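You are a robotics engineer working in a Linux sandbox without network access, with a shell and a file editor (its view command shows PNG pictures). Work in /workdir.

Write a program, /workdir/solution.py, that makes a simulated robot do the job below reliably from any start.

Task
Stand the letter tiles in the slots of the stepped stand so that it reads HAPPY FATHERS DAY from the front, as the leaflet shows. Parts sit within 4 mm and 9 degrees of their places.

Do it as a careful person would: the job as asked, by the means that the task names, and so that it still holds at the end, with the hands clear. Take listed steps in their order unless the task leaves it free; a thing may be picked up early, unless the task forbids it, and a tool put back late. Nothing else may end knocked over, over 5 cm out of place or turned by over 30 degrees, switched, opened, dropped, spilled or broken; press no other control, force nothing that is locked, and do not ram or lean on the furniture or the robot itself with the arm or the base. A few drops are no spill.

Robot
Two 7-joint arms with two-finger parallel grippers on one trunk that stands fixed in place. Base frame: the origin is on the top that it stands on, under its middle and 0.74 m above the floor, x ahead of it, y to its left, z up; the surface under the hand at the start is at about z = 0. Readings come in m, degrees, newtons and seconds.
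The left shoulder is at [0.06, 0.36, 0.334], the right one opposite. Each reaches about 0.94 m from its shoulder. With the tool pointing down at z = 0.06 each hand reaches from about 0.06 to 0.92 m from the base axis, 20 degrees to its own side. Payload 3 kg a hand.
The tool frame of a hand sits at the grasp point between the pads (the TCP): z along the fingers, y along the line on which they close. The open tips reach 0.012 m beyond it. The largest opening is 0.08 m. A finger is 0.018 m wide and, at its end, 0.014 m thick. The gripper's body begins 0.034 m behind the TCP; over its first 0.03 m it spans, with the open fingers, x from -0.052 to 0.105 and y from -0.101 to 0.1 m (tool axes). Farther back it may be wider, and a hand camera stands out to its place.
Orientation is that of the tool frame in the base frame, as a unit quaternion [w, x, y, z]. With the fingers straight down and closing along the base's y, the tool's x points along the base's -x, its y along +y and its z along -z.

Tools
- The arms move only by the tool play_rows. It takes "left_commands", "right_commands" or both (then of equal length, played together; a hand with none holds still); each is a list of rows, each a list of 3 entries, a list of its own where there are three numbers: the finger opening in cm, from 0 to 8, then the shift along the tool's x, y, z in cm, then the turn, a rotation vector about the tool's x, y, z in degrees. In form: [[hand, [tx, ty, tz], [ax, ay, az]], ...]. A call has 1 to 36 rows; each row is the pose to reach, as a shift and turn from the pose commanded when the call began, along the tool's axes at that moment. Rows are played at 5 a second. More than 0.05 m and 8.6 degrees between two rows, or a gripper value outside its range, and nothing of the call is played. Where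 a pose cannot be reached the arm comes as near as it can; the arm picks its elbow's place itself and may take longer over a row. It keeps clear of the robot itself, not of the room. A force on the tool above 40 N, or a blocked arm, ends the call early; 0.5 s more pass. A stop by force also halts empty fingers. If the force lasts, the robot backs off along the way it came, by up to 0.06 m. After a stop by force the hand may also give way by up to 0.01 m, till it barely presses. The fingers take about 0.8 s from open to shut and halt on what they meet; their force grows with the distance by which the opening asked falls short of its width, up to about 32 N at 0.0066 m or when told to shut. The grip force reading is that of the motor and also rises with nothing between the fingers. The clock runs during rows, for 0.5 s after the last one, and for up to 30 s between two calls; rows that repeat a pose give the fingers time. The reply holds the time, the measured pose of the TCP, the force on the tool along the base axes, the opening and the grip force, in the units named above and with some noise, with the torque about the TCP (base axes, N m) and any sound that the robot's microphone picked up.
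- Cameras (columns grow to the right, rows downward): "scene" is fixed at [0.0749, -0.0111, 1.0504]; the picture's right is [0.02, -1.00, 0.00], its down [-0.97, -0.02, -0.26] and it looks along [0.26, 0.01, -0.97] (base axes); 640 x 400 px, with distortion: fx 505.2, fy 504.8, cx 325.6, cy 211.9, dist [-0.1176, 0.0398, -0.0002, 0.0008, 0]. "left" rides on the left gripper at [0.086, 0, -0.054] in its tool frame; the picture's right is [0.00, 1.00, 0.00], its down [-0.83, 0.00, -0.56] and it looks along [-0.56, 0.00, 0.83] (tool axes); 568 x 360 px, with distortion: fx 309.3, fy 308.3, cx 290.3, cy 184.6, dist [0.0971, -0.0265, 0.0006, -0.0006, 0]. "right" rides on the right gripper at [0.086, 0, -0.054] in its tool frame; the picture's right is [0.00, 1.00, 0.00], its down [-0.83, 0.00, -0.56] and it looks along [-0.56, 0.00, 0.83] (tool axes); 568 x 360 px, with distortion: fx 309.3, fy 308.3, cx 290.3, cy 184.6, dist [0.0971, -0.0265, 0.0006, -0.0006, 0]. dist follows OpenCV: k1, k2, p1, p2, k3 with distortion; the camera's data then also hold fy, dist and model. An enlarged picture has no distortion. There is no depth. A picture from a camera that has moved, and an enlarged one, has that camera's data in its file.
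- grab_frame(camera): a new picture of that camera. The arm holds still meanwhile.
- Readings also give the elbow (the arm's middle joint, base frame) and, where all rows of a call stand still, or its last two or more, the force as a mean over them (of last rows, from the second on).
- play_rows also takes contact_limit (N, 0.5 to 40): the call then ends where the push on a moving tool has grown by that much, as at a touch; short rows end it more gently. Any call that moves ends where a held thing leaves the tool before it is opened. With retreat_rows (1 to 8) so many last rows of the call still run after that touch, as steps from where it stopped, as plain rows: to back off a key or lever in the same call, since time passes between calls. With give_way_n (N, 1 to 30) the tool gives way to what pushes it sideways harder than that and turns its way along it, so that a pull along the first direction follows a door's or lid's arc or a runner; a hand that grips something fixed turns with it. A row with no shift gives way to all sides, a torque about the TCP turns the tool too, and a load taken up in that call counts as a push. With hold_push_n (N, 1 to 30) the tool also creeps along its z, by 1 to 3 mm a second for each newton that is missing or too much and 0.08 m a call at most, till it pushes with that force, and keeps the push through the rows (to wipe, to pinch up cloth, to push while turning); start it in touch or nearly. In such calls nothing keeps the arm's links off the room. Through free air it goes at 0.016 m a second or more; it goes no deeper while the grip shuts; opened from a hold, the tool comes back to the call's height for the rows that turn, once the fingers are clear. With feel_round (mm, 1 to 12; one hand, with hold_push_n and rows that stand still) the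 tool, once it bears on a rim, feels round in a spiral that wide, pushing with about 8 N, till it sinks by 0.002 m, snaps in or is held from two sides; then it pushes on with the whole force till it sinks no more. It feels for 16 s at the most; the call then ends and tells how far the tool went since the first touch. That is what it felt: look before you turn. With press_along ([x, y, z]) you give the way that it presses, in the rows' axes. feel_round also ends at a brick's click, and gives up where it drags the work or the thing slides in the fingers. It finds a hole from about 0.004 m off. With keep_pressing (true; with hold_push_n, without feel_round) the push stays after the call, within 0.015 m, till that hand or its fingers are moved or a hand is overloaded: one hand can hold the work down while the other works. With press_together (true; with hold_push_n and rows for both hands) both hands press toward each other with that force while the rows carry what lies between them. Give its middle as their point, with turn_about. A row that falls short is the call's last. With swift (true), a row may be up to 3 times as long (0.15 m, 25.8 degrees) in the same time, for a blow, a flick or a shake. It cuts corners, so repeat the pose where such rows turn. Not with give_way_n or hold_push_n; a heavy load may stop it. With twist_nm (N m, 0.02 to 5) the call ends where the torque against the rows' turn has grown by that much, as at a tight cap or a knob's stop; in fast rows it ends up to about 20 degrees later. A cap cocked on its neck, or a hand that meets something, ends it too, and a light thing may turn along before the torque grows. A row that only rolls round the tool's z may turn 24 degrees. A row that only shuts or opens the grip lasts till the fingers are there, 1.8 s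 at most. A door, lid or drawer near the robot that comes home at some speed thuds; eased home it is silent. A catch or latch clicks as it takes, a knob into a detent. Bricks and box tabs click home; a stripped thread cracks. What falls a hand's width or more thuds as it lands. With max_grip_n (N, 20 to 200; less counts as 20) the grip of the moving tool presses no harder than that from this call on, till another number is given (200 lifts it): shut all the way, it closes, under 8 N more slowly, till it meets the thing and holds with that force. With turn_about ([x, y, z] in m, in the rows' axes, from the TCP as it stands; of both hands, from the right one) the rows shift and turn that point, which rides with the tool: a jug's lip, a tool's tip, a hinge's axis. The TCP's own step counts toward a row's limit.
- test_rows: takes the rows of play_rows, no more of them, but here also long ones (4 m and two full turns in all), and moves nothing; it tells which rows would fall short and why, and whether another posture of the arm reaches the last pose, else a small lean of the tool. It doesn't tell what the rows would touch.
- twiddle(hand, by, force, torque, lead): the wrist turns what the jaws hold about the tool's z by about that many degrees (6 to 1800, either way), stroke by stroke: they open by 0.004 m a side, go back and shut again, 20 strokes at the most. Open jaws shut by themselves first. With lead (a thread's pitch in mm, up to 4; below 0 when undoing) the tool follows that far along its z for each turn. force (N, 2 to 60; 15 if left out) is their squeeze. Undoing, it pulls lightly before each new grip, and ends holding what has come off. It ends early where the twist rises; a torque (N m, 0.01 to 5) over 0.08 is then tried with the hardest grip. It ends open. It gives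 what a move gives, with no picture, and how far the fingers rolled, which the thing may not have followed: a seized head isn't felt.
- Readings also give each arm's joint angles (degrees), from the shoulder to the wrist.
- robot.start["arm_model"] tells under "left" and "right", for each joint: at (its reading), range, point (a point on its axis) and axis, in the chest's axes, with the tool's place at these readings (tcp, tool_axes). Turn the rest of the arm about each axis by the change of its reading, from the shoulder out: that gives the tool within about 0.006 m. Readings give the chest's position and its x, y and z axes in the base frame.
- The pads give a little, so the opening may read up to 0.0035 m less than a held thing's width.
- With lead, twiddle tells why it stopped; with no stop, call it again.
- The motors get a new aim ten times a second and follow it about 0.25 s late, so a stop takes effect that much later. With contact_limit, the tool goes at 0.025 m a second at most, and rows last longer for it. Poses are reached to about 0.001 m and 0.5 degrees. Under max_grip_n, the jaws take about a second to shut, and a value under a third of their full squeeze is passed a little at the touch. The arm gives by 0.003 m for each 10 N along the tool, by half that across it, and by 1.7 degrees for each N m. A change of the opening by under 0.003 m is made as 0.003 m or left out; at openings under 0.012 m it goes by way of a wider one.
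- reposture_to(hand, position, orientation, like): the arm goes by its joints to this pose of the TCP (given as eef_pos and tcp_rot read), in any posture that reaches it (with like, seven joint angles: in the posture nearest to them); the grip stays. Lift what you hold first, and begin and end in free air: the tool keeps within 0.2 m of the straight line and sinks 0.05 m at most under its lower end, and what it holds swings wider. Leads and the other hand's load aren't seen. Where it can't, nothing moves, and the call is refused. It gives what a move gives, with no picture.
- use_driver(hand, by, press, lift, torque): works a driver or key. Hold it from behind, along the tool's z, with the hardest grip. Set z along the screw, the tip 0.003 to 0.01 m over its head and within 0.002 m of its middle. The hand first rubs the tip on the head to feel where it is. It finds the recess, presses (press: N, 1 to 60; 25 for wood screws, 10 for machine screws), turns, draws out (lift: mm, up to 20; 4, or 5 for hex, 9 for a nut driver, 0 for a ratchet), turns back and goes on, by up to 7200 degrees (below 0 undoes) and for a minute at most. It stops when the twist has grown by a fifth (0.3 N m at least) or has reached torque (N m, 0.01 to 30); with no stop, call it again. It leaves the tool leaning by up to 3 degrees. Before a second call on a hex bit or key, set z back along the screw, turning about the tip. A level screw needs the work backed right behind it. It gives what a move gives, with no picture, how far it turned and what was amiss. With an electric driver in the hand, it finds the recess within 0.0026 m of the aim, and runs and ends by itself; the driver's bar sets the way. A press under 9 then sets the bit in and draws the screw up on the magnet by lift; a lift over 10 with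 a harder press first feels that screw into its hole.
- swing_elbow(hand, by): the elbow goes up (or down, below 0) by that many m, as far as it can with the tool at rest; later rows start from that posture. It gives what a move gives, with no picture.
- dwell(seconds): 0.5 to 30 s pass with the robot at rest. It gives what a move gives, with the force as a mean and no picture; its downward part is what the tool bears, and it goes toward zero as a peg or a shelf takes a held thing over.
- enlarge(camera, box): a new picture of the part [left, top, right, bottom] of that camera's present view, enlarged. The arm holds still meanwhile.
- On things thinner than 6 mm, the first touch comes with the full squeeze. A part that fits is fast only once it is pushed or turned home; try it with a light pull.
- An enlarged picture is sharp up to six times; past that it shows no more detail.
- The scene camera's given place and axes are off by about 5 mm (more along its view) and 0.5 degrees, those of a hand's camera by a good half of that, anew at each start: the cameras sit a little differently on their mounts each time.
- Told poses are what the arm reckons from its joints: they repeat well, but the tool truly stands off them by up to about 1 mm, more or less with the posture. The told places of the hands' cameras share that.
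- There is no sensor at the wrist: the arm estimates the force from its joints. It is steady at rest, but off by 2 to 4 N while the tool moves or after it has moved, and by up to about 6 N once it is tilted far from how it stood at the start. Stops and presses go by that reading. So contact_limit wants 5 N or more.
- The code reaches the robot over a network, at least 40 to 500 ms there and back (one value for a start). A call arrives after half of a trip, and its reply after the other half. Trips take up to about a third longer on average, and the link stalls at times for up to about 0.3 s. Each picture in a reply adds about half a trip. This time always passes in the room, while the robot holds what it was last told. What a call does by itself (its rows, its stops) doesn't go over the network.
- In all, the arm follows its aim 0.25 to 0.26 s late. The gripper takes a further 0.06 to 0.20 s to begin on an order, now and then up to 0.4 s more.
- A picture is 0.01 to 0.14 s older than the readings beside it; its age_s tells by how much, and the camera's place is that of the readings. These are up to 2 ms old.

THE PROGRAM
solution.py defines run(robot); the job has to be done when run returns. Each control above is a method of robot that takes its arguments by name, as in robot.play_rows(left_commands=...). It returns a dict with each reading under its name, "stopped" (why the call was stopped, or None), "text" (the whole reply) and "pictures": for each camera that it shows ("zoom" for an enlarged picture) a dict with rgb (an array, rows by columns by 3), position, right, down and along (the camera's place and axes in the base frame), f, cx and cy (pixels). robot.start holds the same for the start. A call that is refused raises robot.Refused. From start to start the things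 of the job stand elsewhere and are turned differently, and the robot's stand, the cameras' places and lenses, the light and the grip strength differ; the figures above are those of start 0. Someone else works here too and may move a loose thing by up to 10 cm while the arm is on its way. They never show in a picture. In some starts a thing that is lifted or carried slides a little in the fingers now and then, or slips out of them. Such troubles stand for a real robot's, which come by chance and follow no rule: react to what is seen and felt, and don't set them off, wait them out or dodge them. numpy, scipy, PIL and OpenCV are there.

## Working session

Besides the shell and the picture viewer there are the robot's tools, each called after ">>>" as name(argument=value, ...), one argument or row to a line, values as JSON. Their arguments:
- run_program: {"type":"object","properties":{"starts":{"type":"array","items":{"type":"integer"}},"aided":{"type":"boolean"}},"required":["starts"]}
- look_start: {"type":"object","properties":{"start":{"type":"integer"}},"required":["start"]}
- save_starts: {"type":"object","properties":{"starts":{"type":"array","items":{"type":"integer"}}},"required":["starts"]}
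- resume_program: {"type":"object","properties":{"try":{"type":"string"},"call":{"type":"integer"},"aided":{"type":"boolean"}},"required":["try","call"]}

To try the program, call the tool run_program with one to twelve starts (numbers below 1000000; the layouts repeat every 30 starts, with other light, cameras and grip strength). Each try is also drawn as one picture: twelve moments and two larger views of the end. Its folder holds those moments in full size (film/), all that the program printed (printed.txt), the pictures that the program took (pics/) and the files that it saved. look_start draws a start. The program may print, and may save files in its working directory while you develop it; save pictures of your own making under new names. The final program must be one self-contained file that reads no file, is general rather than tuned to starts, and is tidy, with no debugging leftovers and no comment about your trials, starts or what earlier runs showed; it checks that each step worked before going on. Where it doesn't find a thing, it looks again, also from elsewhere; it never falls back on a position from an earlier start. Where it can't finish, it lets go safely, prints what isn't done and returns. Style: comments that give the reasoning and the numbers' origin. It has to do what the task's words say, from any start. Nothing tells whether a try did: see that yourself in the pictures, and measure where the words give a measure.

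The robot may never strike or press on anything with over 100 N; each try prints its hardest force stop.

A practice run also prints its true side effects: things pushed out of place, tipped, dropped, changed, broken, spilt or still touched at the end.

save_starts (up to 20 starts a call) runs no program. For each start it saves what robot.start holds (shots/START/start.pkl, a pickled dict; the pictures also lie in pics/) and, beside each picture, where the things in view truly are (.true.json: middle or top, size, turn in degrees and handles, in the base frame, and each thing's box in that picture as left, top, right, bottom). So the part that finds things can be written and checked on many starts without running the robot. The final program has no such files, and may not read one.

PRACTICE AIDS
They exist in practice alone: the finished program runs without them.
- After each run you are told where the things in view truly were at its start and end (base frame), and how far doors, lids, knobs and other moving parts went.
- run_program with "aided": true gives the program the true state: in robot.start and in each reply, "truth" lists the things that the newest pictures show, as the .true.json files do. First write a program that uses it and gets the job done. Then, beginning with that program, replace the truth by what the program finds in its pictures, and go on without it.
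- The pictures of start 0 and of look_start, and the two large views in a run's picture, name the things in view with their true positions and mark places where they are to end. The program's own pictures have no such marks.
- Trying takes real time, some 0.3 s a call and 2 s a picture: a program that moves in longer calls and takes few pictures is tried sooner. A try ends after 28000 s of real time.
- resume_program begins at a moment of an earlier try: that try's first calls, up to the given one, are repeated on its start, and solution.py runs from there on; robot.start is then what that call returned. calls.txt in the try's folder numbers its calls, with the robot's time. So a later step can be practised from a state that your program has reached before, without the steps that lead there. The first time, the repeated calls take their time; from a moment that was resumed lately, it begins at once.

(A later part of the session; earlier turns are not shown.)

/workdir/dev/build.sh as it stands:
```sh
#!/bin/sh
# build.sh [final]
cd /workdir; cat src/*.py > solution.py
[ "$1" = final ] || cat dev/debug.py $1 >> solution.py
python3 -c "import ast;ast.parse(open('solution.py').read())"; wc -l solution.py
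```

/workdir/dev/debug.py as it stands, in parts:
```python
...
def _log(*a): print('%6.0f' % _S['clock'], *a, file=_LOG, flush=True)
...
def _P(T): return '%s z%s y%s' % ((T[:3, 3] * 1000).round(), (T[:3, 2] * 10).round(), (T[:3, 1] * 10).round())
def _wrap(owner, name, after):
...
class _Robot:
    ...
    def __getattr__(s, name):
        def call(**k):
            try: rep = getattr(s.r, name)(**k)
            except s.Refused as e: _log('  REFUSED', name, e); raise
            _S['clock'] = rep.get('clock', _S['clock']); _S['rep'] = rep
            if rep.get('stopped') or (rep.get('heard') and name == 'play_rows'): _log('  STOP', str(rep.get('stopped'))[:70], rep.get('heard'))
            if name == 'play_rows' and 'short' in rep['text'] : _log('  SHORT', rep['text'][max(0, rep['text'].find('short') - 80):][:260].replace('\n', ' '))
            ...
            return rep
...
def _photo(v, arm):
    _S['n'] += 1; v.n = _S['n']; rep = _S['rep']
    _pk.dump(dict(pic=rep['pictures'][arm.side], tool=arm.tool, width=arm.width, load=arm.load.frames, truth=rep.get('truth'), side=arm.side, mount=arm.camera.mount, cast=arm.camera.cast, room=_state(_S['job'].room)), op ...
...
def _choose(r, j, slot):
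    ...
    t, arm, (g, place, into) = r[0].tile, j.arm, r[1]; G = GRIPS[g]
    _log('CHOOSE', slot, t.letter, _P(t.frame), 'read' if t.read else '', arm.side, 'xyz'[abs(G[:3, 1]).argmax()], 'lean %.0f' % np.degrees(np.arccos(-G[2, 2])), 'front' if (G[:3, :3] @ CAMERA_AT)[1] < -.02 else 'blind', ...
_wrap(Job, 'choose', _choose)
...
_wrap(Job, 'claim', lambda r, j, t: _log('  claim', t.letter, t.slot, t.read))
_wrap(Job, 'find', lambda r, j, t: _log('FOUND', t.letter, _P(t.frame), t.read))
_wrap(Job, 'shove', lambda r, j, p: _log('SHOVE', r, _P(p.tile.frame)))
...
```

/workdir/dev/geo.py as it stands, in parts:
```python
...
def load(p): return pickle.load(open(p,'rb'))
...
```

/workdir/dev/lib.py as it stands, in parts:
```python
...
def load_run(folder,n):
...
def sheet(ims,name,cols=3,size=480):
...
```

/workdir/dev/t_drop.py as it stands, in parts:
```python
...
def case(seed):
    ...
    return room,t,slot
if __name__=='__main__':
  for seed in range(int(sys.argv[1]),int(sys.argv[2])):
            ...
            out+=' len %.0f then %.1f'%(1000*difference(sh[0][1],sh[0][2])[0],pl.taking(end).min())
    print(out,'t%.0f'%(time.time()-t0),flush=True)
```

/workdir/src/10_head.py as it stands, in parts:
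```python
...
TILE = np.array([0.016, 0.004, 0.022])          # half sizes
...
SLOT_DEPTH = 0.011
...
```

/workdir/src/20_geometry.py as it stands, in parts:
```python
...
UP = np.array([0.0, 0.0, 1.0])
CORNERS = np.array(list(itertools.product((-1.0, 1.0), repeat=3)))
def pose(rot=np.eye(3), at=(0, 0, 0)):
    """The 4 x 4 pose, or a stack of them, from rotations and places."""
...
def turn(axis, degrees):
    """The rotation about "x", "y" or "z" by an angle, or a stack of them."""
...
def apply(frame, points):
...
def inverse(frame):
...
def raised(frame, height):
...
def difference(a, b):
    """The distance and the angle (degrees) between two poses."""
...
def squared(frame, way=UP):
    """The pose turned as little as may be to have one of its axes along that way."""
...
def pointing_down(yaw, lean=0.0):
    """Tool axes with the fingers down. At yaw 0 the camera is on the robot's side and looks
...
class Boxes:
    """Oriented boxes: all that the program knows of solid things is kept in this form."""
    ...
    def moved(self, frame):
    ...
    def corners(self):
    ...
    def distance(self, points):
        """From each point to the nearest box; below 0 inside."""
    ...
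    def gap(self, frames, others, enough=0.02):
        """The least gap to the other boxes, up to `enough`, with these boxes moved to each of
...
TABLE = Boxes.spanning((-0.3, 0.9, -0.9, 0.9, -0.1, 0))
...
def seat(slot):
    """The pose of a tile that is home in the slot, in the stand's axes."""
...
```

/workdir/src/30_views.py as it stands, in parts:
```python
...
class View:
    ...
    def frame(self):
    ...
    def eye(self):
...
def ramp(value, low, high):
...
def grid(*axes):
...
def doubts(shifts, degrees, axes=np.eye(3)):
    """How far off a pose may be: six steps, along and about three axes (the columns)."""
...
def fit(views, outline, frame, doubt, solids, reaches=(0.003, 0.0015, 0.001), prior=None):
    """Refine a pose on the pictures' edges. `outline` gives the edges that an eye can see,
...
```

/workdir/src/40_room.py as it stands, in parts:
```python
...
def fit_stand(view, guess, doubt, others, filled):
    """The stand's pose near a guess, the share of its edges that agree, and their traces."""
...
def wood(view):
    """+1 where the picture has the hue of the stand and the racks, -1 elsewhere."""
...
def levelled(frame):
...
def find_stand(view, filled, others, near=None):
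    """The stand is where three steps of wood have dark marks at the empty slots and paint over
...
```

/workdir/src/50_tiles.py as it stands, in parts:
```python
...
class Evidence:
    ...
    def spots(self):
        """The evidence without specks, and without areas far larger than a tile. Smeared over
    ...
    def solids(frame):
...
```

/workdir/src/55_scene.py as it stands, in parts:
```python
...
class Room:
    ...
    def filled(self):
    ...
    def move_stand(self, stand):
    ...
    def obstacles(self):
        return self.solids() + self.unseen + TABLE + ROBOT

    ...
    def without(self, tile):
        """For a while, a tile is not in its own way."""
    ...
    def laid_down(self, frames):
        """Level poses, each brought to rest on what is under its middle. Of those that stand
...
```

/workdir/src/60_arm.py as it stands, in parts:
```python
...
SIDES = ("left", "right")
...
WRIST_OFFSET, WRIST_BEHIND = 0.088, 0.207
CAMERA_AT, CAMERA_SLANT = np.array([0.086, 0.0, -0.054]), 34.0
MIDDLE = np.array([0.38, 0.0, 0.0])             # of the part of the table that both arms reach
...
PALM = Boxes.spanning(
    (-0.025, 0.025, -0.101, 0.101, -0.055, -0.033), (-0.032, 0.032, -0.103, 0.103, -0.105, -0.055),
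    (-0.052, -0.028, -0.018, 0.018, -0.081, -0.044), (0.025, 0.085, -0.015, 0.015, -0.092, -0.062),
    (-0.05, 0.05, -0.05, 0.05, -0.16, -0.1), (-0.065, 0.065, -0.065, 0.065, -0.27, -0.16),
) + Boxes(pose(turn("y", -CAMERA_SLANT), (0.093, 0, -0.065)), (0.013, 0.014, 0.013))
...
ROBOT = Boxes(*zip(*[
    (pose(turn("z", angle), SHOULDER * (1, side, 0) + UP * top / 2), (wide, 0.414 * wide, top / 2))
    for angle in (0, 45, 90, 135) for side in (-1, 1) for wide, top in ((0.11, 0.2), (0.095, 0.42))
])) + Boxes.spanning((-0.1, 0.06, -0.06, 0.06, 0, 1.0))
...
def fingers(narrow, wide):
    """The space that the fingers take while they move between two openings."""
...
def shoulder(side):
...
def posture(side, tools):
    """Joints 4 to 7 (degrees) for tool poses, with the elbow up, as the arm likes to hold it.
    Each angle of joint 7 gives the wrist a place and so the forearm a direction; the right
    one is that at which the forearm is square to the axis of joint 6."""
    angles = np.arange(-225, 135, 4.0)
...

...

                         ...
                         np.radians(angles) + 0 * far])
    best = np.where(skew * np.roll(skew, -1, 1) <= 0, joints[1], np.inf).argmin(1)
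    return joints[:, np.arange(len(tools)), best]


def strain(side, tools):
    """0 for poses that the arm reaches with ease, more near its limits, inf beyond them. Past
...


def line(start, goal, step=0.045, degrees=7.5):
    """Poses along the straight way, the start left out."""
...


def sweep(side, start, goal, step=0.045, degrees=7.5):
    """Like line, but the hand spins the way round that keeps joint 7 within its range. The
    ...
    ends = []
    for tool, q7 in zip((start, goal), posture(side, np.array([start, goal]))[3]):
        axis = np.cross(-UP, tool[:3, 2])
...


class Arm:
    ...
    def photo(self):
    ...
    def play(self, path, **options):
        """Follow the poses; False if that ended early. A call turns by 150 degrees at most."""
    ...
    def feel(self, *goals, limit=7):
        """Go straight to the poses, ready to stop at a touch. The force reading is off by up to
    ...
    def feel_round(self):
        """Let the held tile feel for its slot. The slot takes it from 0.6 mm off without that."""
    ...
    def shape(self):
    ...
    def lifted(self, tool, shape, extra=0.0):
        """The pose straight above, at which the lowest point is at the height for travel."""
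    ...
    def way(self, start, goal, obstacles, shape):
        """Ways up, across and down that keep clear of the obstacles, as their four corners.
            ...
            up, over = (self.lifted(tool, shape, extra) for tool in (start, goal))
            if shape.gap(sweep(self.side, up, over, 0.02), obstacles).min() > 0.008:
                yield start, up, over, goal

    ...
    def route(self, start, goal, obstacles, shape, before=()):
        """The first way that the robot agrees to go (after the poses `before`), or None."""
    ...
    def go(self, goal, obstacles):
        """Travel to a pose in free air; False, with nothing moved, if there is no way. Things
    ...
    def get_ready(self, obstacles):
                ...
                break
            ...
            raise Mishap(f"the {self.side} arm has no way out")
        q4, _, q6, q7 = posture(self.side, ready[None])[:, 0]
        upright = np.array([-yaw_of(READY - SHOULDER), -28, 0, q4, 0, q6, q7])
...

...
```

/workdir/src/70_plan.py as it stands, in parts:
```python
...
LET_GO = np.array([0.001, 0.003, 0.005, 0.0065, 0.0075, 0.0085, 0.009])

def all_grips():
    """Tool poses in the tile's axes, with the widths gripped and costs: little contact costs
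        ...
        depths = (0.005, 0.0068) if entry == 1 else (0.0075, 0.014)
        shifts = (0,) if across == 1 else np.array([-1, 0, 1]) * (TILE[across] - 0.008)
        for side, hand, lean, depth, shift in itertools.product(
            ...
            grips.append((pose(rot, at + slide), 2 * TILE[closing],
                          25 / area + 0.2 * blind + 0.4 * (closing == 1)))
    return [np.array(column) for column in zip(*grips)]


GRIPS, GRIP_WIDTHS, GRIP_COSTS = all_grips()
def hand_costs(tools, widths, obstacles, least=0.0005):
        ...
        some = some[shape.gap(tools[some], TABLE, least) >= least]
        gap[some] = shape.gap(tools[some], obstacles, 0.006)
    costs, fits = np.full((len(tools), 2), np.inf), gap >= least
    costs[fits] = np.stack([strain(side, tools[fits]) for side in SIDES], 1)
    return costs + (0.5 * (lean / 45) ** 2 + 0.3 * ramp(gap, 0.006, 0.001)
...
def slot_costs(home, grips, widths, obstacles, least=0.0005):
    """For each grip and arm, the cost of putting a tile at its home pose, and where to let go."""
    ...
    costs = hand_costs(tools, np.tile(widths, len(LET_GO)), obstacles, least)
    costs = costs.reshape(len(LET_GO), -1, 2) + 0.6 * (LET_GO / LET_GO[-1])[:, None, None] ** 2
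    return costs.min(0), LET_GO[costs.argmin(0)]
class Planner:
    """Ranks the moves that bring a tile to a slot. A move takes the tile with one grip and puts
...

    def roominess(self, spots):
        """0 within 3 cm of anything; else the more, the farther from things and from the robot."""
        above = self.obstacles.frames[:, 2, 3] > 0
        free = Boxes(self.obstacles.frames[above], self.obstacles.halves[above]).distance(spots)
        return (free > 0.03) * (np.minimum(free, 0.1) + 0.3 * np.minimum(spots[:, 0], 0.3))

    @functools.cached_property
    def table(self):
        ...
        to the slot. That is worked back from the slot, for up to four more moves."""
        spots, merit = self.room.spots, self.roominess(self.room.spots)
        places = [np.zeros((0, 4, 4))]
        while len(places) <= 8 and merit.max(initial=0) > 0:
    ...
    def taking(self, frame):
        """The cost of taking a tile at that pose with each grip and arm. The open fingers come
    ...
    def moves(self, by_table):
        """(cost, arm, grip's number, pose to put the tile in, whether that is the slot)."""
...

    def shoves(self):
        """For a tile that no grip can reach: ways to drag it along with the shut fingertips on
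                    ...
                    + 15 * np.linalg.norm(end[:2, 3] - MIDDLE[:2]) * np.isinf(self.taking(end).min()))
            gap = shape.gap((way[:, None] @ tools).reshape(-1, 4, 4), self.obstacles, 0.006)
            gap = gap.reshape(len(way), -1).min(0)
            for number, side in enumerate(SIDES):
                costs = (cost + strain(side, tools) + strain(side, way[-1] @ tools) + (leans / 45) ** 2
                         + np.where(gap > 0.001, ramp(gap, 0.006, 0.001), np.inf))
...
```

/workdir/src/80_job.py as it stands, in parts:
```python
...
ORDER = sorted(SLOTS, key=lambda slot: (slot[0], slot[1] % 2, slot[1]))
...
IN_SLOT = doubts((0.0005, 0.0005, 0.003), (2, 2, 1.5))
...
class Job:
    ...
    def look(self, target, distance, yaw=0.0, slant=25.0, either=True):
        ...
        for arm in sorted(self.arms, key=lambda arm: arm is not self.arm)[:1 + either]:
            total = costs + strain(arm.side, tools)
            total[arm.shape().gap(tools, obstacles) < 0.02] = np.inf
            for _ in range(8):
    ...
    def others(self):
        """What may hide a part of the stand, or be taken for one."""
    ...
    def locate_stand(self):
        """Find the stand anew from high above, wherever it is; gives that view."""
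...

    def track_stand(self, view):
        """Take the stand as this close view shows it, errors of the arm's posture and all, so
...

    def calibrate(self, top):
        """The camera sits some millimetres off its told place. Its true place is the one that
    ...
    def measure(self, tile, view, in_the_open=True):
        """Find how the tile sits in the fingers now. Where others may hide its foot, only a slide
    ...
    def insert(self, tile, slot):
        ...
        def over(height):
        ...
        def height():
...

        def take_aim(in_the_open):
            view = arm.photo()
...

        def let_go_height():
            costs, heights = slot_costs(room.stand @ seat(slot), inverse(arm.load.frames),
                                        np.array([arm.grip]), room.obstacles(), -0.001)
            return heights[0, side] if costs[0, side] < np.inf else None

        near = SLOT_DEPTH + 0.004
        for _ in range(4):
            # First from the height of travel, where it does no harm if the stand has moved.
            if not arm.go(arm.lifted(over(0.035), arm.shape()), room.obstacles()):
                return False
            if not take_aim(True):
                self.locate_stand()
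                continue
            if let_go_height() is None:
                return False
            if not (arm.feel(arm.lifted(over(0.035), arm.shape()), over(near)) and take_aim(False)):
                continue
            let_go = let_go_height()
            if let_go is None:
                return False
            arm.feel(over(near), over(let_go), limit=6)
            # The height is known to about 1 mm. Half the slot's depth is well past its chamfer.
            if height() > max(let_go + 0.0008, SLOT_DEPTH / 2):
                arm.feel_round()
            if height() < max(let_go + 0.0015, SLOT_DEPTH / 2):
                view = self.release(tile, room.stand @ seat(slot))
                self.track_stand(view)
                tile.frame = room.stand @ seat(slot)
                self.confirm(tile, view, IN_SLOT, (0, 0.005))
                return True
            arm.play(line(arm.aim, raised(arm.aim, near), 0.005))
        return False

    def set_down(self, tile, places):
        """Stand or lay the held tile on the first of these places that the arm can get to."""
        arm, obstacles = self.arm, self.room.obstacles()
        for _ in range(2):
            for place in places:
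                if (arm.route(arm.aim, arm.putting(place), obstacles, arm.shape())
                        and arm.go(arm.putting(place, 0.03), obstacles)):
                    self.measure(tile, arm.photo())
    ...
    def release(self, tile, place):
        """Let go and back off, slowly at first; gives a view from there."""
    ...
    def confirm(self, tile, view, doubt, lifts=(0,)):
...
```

View /tmp/o.png

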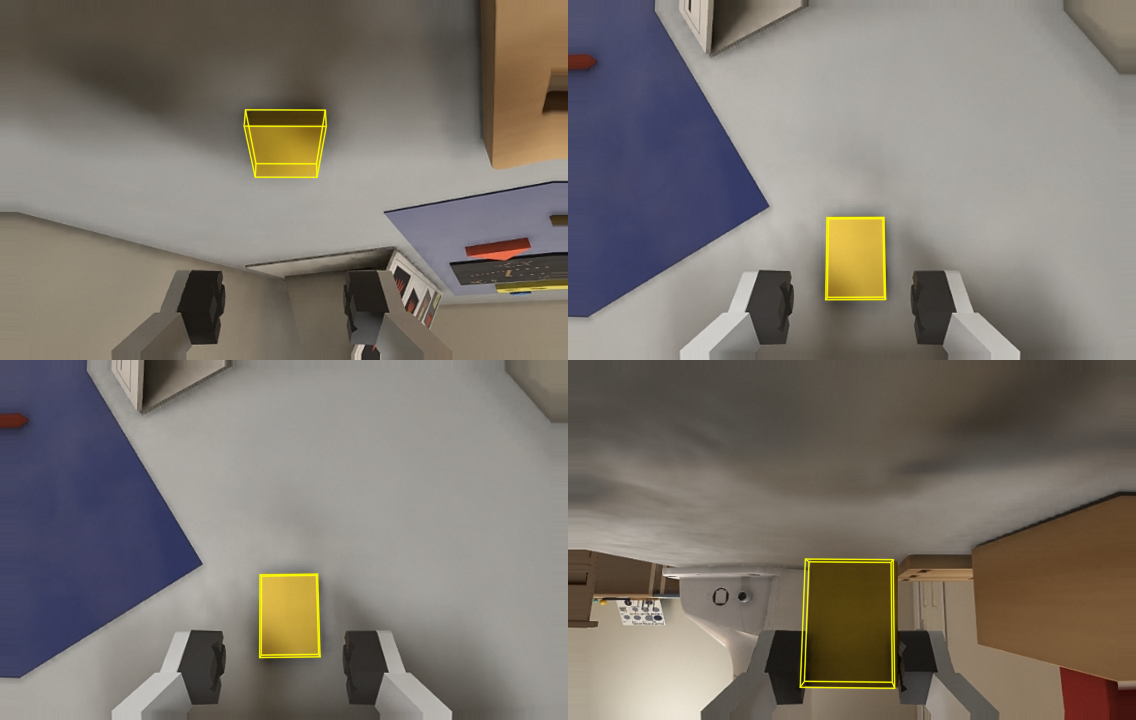

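```bash
cd /workdir && cat > dev/fk.py <<'EOF'
from lib import *
_st=pickle.load(open(W+'shots/0/start.pkl','rb'))
def fk(side,q):
    m=_st['arm_model'][side]; js=m['joints'] if isinstance(m,dict) and 'joints' in m else m
    T=np.eye(4); pts=[]
    for j,a in zip(js,q):
        p=np.array(j['point']); R=Rotation.from_rotvec(np.array(j['axis'])*np.radians(a-j['at'])).as_matrix()
        pts.append(apply(T,p[None])[0]+UP*.334); T=T@pose(R,p-R@p)
    return np.array(pts),apply(T,np.array([m['tcp']]))[0]+UP*.334
EOF
cd dev; python3 - <<'EOF'
from fk import *
import fk as F
m=F._st['arm_model']['right']; print(type(m), list(m)[:5])
p,t=fk('right',[40.7,78.7,23.6,53.6,-66.1,9.0,-138.6]); print(p,t)
v,r=load_run('../runs/017_start0',96); print(r.leaflet.corners()[::2], r.solids().distance(p))
print(posture('right',(v.fit@GRIPS[248])[None]).T)
EOF
```

```text
<class 'dict'> ['at', 'range', 'point', 'axis', 'slides']Traceback (most recent call last):
  File "<stdin>", line 4, in <module>
  File "/workdir/dev/fk.py", line 7, in fk
    p=np.array(j['point']); R=Rotation.from_rotvec(np.array(j['axis'])*np.radians(a-j['at'])).as_matrix()
               ~^^^^^^^^^
TypeError: string indices must be integers, not 'str'
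```

```bash
cd /workdir/dev; python3 - <<'EOF'
import pickle
s=pickle.load(open('../shots/0/start.pkl','rb'))['arm_model']; print(list(s), list(s['right']))
EOF
cat > fk.py <<'EOF'
from lib import *
_st=pickle.load(open(W+'shots/0/start.pkl','rb'))
def fk(side,q):
    m=_st['arm_model'][side]; T=np.eye(4); pts=[]
    for p,ax,at,a in zip(np.array(m['point']),np.array(m['axis']),m['at'],q):
        R=Rotation.from_rotvec(ax*np.radians(a-at)).as_matrix()
        pts.append(apply(T,p[None])[0]+UP*.334); T=T@pose(R,p-R@p)
    return np.array(pts),apply(T,np.array([m['tcp']]))[0]+UP*.334
EOF
python3 - <<'EOF'
from fk import *
p,t=fk('right',[40.7,78.7,23.6,53.6,-66.1,9.0,-138.6]); print(p,t)
v,r=load_run('../runs/017_start0',96); print(r.leaflet.corners()[::2], r.solids().distance(p))
print(posture('right',(v.fit@GRIPS[248])[None]).T)
EOF
```

```text
['left', 'right'] ['at', 'range', 'point', 'axis', 'slides', 'tcp', 'tool_axes']
[[ 0.06  -0.36   0.334]
 [ 0.06  -0.36   0.334]
 [ 0.295 -0.158  0.396]
 [ 0.285 -0.123  0.322]
 [ 0.471  0.174  0.146]
 [ 0.471  0.174  0.146]
 [ 0.489  0.309  0.118]] [0.527 0.369 0.048]
[[ 0.529  0.126  0.   ]
 [ 0.532  0.126 -0.002]
 [ 0.496 -0.292  0.   ]
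 [ 0.499 -0.293 -0.002]] [0.362 0.362 0.292 0.214 0.112 0.112 0.115]
[[  57.267    4.927   -0.467 -185.   ]]
```

```bash
cd /workdir && python3 - <<'EOF'
def sub(path, old, new, count=1):
    s=open(path).read(); assert s.count(old)>=1, (path, old[:60]); open(path,'w').write(s.replace(old,new,count))
def between(path, a, b, new):
    s=open(path).read(); i=s.index(a); j=s.index(b,i) if b else len(s); open(path,'w').write(s[:i]+new+s[j:])
A='src/60_arm.py'; P='src/70_plan.py'; J='src/80_job.py'
sub(A,'''    """Joints 4 to 7 (degrees) for tool poses, with the elbow up, as the arm likes to hold it.
    Each angle of joint 7 gives the wrist a place and so the forearm a direction; the right
    one is that at which the forearm is square to the axis of joint 6."""''','''    """Joints 4 to 7 (degrees) for tool poses, and points along the forearm, with the elbow up as
    the arm likes to hold it. Each angle of joint 7 gives the wrist a place and so the forearm a
    direction; the right one is that at which the forearm is square to the axis of joint 6."""''')
sub(A,'''    best = np.where(skew * np.roll(skew, -1, 1) <= 0, joints[1], np.inf).argmin(1)
    return joints[:, np.arange(len(tools)), best]
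''','''    best = (np.arange(len(tools)),
            np.where(skew * np.roll(skew, -1, 1) <= 0, joints[1], np.inf).argmin(1))
    points = shoulder(side) + wrist[best] - np.multiply.outer((0, 0.1, 0.2), forearm[best])
    return joints[:, best[0], best[1]], points
''')
between(A,'def strain(side, tools):','def line(','''def strain(side, tools, obstacles):
    """0 for poses that the arm reaches with ease, more near its limits, inf beyond them. Past
    about 160 degrees at joint 4 the arm comes close to itself and swings its elbow aside."""
    if len(tools) > 2000:
        return np.concatenate([strain(side, half, obstacles) for half in np.array_split(tools, 2)])
    (q4, q5, q6, q7), forearm = posture(side, tools)
    room = obstacles.distance(forearm).min(0) - FOREARM_RADIUS
    within = ((45 < q4) & (q4 < 166) & (q5 < 100) & (-22 < q6) & (q6 < 165)
              & (-198 < q7) & (q7 < 108) & (room > 0))
    return np.where(within, ramp(q4, 152, 166) + 0.3 * ramp(q4, 70, 45) + 0.5 * ramp(q5, 50, 100)
                    + 0.3 * ramp(q6, 5, -22) + 0.3 * ramp(abs(q7 + 45), 135, 153)
                    + 0.5 * ramp(room, 0.03, 0), np.inf)


''')
sub(A,'''CAMERA_AT, CAMERA_SLANT''','''FOREARM_RADIUS = 0.125                          # with the bow on its side, which may point any way
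CAMERA_AT, CAMERA_SLANT''')
sub(A,'posture(side, np.array([start, goal]))[3]','posture(side, np.array([start, goal]))[0][3]')
sub(A,'posture(self.side, ready[None])[:, 0]','posture(self.side, ready[None])[0][:, 0]')
sub(A,'''            if shape.gap(sweep(self.side, up, over, 0.02), obstacles).min() > 0.008:
''','''            across = sweep(self.side, up, over, 0.02)
            if (shape.gap(across, obstacles + ROBOT).min() > 0.008
                    and obstacles.distance(posture(self.side, across)[1]).min() > FOREARM_RADIUS):
''')
sub('src/55_scene.py',' + TABLE + ROBOT',' + TABLE')
sub(P,'shape.gap(tools[some], obstacles, 0.006)','shape.gap(tools[some], obstacles + ROBOT, 0.006)')
sub(P,'strain(side, tools[fits])','strain(side, tools[fits], obstacles)')
sub(P,'''        above = self.obstacles.frames[:, 2, 3] > 0
        free = Boxes(self.obstacles.frames[above], self.obstacles.halves[above]).distance(spots)
''','''        with self.room.without(self.tile):
            free = (self.room.solids() + self.room.unseen + ROBOT).distance(spots)
''')
sub(P,'.reshape(-1, 4, 4), self.obstacles, 0.006)','.reshape(-1, 4, 4), self.obstacles + ROBOT, 0.006)')
sub(P,'strain(side, tools) + strain(side, way[-1] @ tools)','strain(side, tools, self.obstacles) + strain(side, way[-1] @ tools, self.obstacles)')
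sub(J,'strain(arm.side, tools)','strain(arm.side, tools, obstacles)')
sub(J,'arm.shape().gap(tools, obstacles) < 0.02','arm.shape().gap(tools, obstacles + ROBOT) < 0.02')
# grips: keep away from the tile's ends, prefer its middle; high let-go costs more
sub(P,'(TILE[across] - 0.008)','(TILE[across] - 0.011)')
sub(P,'25 / area + 0.2 * blind + 0.4 * (closing == 1)))','25 / area + 15 * abs(shift) + 0.2 * blind + 0.4 * (closing == 1)))')
sub(P,'+ 0.6 * (LET_GO / LET_GO[-1])','+ (LET_GO / LET_GO[-1])')
EOF
cat > dev/t_top.py <<'EOF'
from t_drop import *
def top(room,t,extra=None,c=None,k=1600,n=400):
    im=np.full((n,n,3),255,np.uint8); c=t.frame[:3,3]
    B=room.solids()+ROBOT+(extra or Boxes())
    for f,h in sorted(zip(B.frames,B.halves),key=lambda b:b[0][2,3]+abs(b[0][2,:3])@b[1]):
        p=apply(f,CORNERS*h); z=p[:,2].max(); px=(n/2-(p-c)[:,1::-1]*k).astype(np.int32); hull=cv2.convexHull(px)
        g=int(max(60,230-z*1400)); cv2.fillPoly(im,[hull],(0,0,255) if np.allclose(f,t.frame) else (g,g,g)); cv2.polylines(im,[hull],True,(0,0,0))
    px=(n/2-(apply(t.frame,CORNERS*TILE)-c)[:,1::-1]*k).astype(np.int32); cv2.polylines(im,[cv2.convexHull(px)],True,(0,0,255),2)
    return im
if __name__=='__main__':
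    ims=[]
    for s in map(int,sys.argv[1:]):
        room,t,slot=case(s); im=top(room,t); cv2.putText(im,'%d z%.0f'%(s,t.frame[2,3]*1000),(5,20),0,.7,(255,0,0),2); ims.append(im)
    sheet(ims,'/tmp/o.png',4,300)
EOF
cd dev; python3 t_top.py 8 91 16 30 48 82 146 197
```

```text
1232
```

View /tmp/o.png

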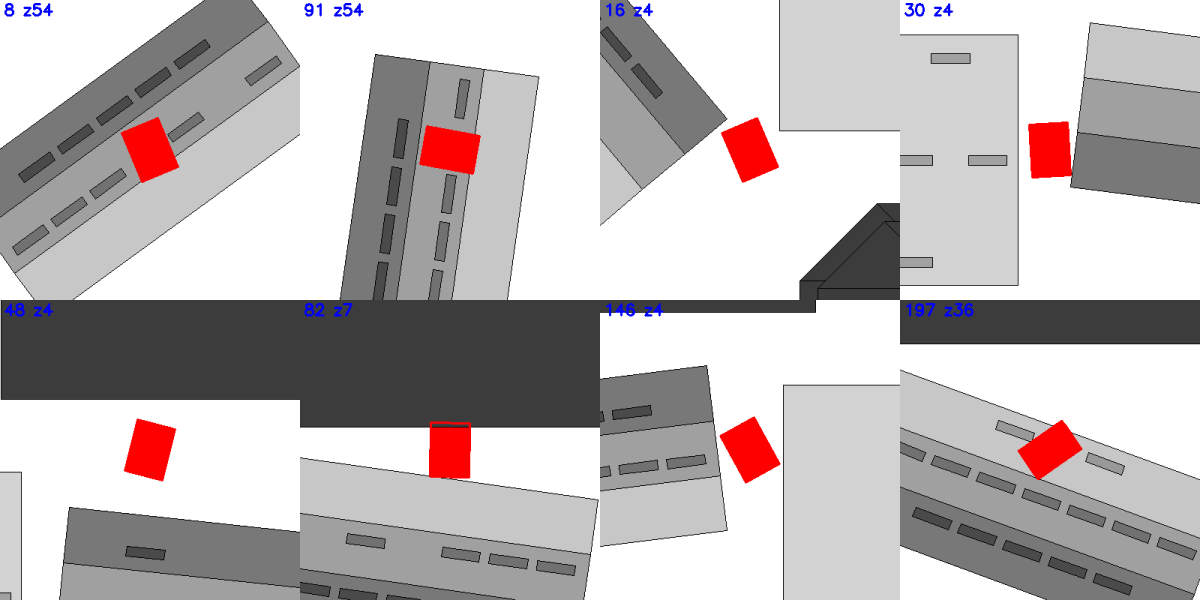

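```bash
cd /workdir && python3 - <<'EOF'
def sub(path, old, new, count=1):
    s=open(path).read(); assert s.count(old)>=1, (path, old[:60]); open(path,'w').write(s.replace(old,new,count))
def between(path, a, b, new):
    s=open(path).read(); i=s.index(a); j=s.index(b,i) if b else len(s); open(path,'w').write(s[:i]+new+s[j:])
A='src/60_arm.py'; P='src/70_plan.py'; J='src/80_job.py'
between(P,'    def roominess(','    @functools.cached_property','''    def room_at(self, spots):
        """The distance from points on the table to the nearest thing, up to 0.1 m."""
        with self.room.without(self.tile):
            return np.minimum((self.room.solids() + self.room.unseen + ROBOT).distance(spots), 0.1)

''')
sub(P,'''        spots, merit = self.room.spots, self.roominess(self.room.spots)
''','''        spots, free = self.room.spots, self.room_at(self.room.spots)
        merit = (free > 0.03) * (free + 0.3 * np.minimum(spots[:, 0], 0.3))
''')
between(P,'    def shoves(self):',None,'''    def touches(self, count=8000):
        """Tool poses, drawn by chance, that rest the shut fingertips on the tile's upper face."""
        frame = self.tile.frame
        axis, points = abs(frame[2, :3]).argmax(), CHANCE.uniform(-0.6, 0.6, (count, 3))
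        points[:, axis] = np.sign(frame[2, axis])
        toward, lean, yaw = CHANCE.uniform(0, (360, 55, 360), (count, 3)).T
        rots = turn("z", toward) @ turn("y", lean) @ pointing_down(yaw)
        lowest = np.clip(-10 * rots[:, 2], -1, 1) * (0.009, 0.014, 0.012)
        return pose(rots, apply(frame, points * TILE) - (rots @ lowest[..., None])[..., 0]), lean

    def shoves(self):
        """For a tile that no grip can reach: ways to drag it with the fingertips, as (arm, first
        tool pose, last tool pose). Those that end where it can be gripped come first, then those
        that give it most room. It may rub on things by 4 mm, as it is free to turn."""
        frame, shape, (tools, lean) = self.tile.frame, PALM + fingers(0, 0), self.touches()
        gap = shape.gap(tools, self.obstacles + ROBOT, 0.005)
        tools, costs = tools[gap > 0], ((lean / 45) ** 2 + ramp(gap, 0.005, 0))[gap > 0]
        costs = costs + [strain(side, tools, self.obstacles) for side in SIDES]
        best = np.argsort(costs.min(0) + CHANCE.uniform(0, 2, len(tools)))[:150]
        tools, costs, found = tools[best], costs[:, best], []
        for yaw, length in grid(np.arange(0, 360, 22.5), (0.012, 0.025, 0.045, 0.07)):
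            way = pose(at=np.linspace(0, length, 6)[:, None] * turn("z", yaw)[:, 0])
            rub = Boxes(raised(frame, 0.003), TILE - 0.002).gap(way, self.obstacles)
            gap = shape.gap((way[:, None] @ tools).reshape(-1, 4, 4), self.obstacles + ROBOT, 0.001)
            clear = gap.reshape(len(way), -1).min(0) > 0
            if rub.min() < min(rub[0], 0) - 0.002 or not clear.any():
                continue
            end = self.room.laid_down(np.array([squared(way[-1] @ frame)] * 2))[1]
            worth = min(self.taking(end).min(), 8) - 60 * self.room_at(end[:3, 3] * [1, 1, 0])
            for side, cost in enumerate(np.where(clear, costs + worth + 20 * length, np.inf)):
                tool = tools[cost.argmin()]
                found.append((cost.min(), side, tool, way[-1] @ tool))
        return [way[1:] for way in sorted(found, key=lambda way: way[0]) if way[0] < np.inf]
''')
sub(P,'''def all_grips():''','''CHANCE = np.random.default_rng(0)


def all_grips():''')
between(J,'        def take_aim(in_the_open):','    def set_down(','''        def let_go_height():
            costs, heights = slot_costs(room.stand @ seat(slot), inverse(arm.load.frames),
                                        np.array([arm.grip]), room.obstacles(), -0.001)
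            return heights[0, side] if costs[0, side] < np.inf else None

        near = SLOT_DEPTH + 0.004
        for _ in range(4):
            # First from the height of travel, where it does no harm if the stand has moved.
            if not arm.go(arm.lifted(over(0.035), arm.shape()), room.obstacles()):
                return False
            view = arm.photo()
            self.measure(tile, view)
            if not self.track_stand(view):
                self.locate_stand()
                continue
            let_go = let_go_height()
            if let_go is None:
                return False
            if not arm.feel(arm.lifted(over(0.035), arm.shape()), over(near)):
                continue
            # A closer view corrects the aim, unless the higher steps hide too much from it.
            view = arm.photo()
            if self.track_stand(view, search=False):
                self.measure(tile, view, in_the_open=False)
            # Heights are known to about 1 mm. A tile that grazes the chamfer often goes in at the
            # second go. Feeling round needs room under the fingers, as it presses hard on wood.
            deep = let_go < SLOT_DEPTH / 2
            if not arm.feel(over(near), over(let_go - 0.001), limit=6):
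                arm.feel(over(let_go - 0.001), limit=6)
            if deep and height() > SLOT_DEPTH / 2:
                arm.feel_round()
            if height() < max(let_go + 0.0015, SLOT_DEPTH / 2):
                view = self.release(tile, room.stand @ seat(slot))
                self.track_stand(view, search=False)
                tile.frame = room.stand @ seat(slot)
                self.confirm(tile, view, IN_SLOT, (0, 0.005))
                return True
            arm.play(line(arm.aim, raised(arm.aim, near), 0.005))
        return False

''')
between(J,'    def track_stand(self, view):','    def calibrate(','''    def track_stand(self, view, search=True):
        """Take the stand as this close view shows it, errors of the arm's posture and all, so
        that they cancel against those of a tile in the same view. False if it isn't there, nor,
        with a search, within a centimetre or so."""
        room, doubt = self.room, doubts((0.001, 0.001, 0.0005), (0.1, 0.1, 0.35))
        stand, share, _ = fit_stand(view, levelled(room.stand), doubt, self.others(), room.filled())
        if share < 0.65 and search:
            guess = find_stand(view, room.filled(), self.others(), room.stand)
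            stand, share, _ = fit_stand(view, guess, doubt, self.others(), room.filled())
        if share >= 0.65:
            room.move_stand(stand)
        return share >= 0.65

''')
EOF
grep -E 'stand v(119|12[0-6]|13[0-5]) ' runs/017_start0/log.txt | head -8; cd dev; for s in 8 91 16 30 48 82 146 197; do python3 t_drop.py $s $((s+1)) 2>&1| tail -1; done
```

```text
  1580   stand v119 0.85 [-0.2 -0.3 -0.6] [-0.1 -0.   0.4]
  1592   stand v120 0.15 [-0.   0.7 -0. ] [-0.   0.   0.1]
  1592   stand v120 0.05 [-0.  -0.1  0. ] [ 0. -0. -0.]
  1595   stand v121 0.87 [ 0.1 -0.3 -0.7] [-0.1 -0.  -0. ]
  1607   stand v122 0.25 [-0.   1.  -0.1] [-0.   0.   0.1]
  1607   stand v122 0.00 [0. 0. 0.] [0. 0. 0.]
  1610   stand v123 0.92 [ 0.  -0.2 -0.7] [ 0. -0. -0.]
  1622   stand v124 0.20 [ 0.   1.2 -0.1] [-0. -0. -0.]
8 (1, 3) z54 y tilt0 NONE take inf shoves 30 len 12 then 2.2 t13
91 (1, 5) z54 y tilt0 NONE take inf shoves 34 len 12 then 1.6 t12
16 (1, 6) z4 y tiltnan NONE take inf shoves 21 len 25 then 2.2 t10
30 (0, 2) z4 y tilt0 NONE take inf shoves 30 len 12 then inf t10
48 (0, 2) z4 y tiltnan NONE take inf shoves 62 len 25 then 2.2 t9
82 (1, 3) z7 y tilt7 move 8.5 x110b n4 t8
146 (2, 2) z4 y tilt0 NONE take inf shoves 25 len 12 then inf t12
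197 (2, 1) z36 y tilt45 NONE take inf shoves 22 len 70 then inf t11
```

```bash
cd /workdir && cat > dev/x_drop.py <<'EOF'

# dev only: let go of some tiles on the way, to practise the recovery
_R = np.random.default_rng(int(_time.time() * 1000) % 100000)
_DROPS = {ORDER[k] for k in _R.choice(15, 4, replace=False)}
_ins0, _go0, _choose0 = Job.insert, Arm.go, Job.choose
def _ins(j, tile, slot):
    if slot in _DROPS: _DROPS.remove(slot); _S['drop'] = True; _S['shove'] = FORCE_SHOVE
    return _ins0(j, tile, slot)
def _go(arm, goal, obstacles):
    if _S.pop('drop', False):
        c = arm.route(arm.aim, goal, obstacles, arm.shape())
        path = sweep(arm.side, c[1], c[2], 0.02, 5); k = int(np.clip(_R.uniform(0, 1.2), 0, 1) * (len(path) - 1))
        arm.play(np.r_[line(c[0], c[1]), path[:k]]); _log('DROP', k, len(path), _P(arm.tool)); arm.opening = arm.grip + .012
        arm.play(np.r_[path[k:k + 2], path[min(k + 2, len(path) - 1)][None].repeat(2, 0)])
    return _go0(arm, goal, obstacles)
def _ch(j, slot):
    if _S.pop('shove', False):
        t = [t for t in j.room.tiles if t.handled and t.resting and not t.slot and abs(t.frame[2, 2]) < .9]
        if t: _log('FORCED SHOVE'); return Planner(j.room, t[0], slot), None
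    return _choose0(j, slot)
Job.insert, Arm.go, Job.choose = _ins, _go, _ch
FORCE_SHOVE = True
EOF
python3 - <<'EOF'
p='/workdir/dev/debug.py'; s=open(p).read()
s=s.replace("""_wrap(Job, 'find', lambda r, j, t: _log('FOUND', t.letter, _P(t.frame), t.read))""","""def _true(f):
    ts = [t for t in _S.get('truth') or [] if 'tile' in t['name']]
    if not ts: return ''
    t = min(ts, key=lambda t: np.linalg.norm(f[:3, 3] - t['centre']))
    return 'err %s tilt %.0f/%s' % (((f[:3, 3] - t['centre']) * 1000).round(), np.degrees(np.arccos(np.clip(f[2, 2], -1, 1))), t['tilt'])
_wrap(Job, 'find', lambda r, j, t: _log('FOUND', t.letter, _P(t.frame), t.read, _true(t.frame)))""")
s=s.replace("v.n = _S['n']; rep = _S['rep']","v.n = _S['n']; rep = _S['rep']; _S['truth'] = rep.get('truth')")
s=s.replace("'lean %.0f' % np.degrees(np.arccos(-G[2, 2]))","'lean %.0f' % np.degrees(np.arccos(-(t.frame @ G)[2, 2]))")
s=s.replace("str(rep.get('stopped'))[:70]","str(rep.get('stopped')).split('hand): ')[-1].replace('the force on the tool ', '')[:40]")
open(p,'w').write(s)
p='/workdir/dev/t_drop.py'; s=open(p).read()
i=s.index("    else:\n        tk="); j=s.index("    print(out")
s=s[:i]+'''    else:
        out+=' NONE'
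        for k in range(5):
            sh=pl.shoves()
            if not sh: out+=' STUCK'; break
            t.frame=room.laid_down(np.array([squared(sh[0][2]@inverse(sh[0][1])@t.frame)]*2))[1]
            out+=' %.0f'%(1000*difference(sh[0][1],sh[0][2])[0]); m=pl.moves(True)
            if m: out+=' ok'; break
        else: out+=' STUCK'
'''+s[j:]
open(p,'w').write(s)
EOF
sh dev/build.sh dev/x_drop.py
```

```text
1878 solution.py
```

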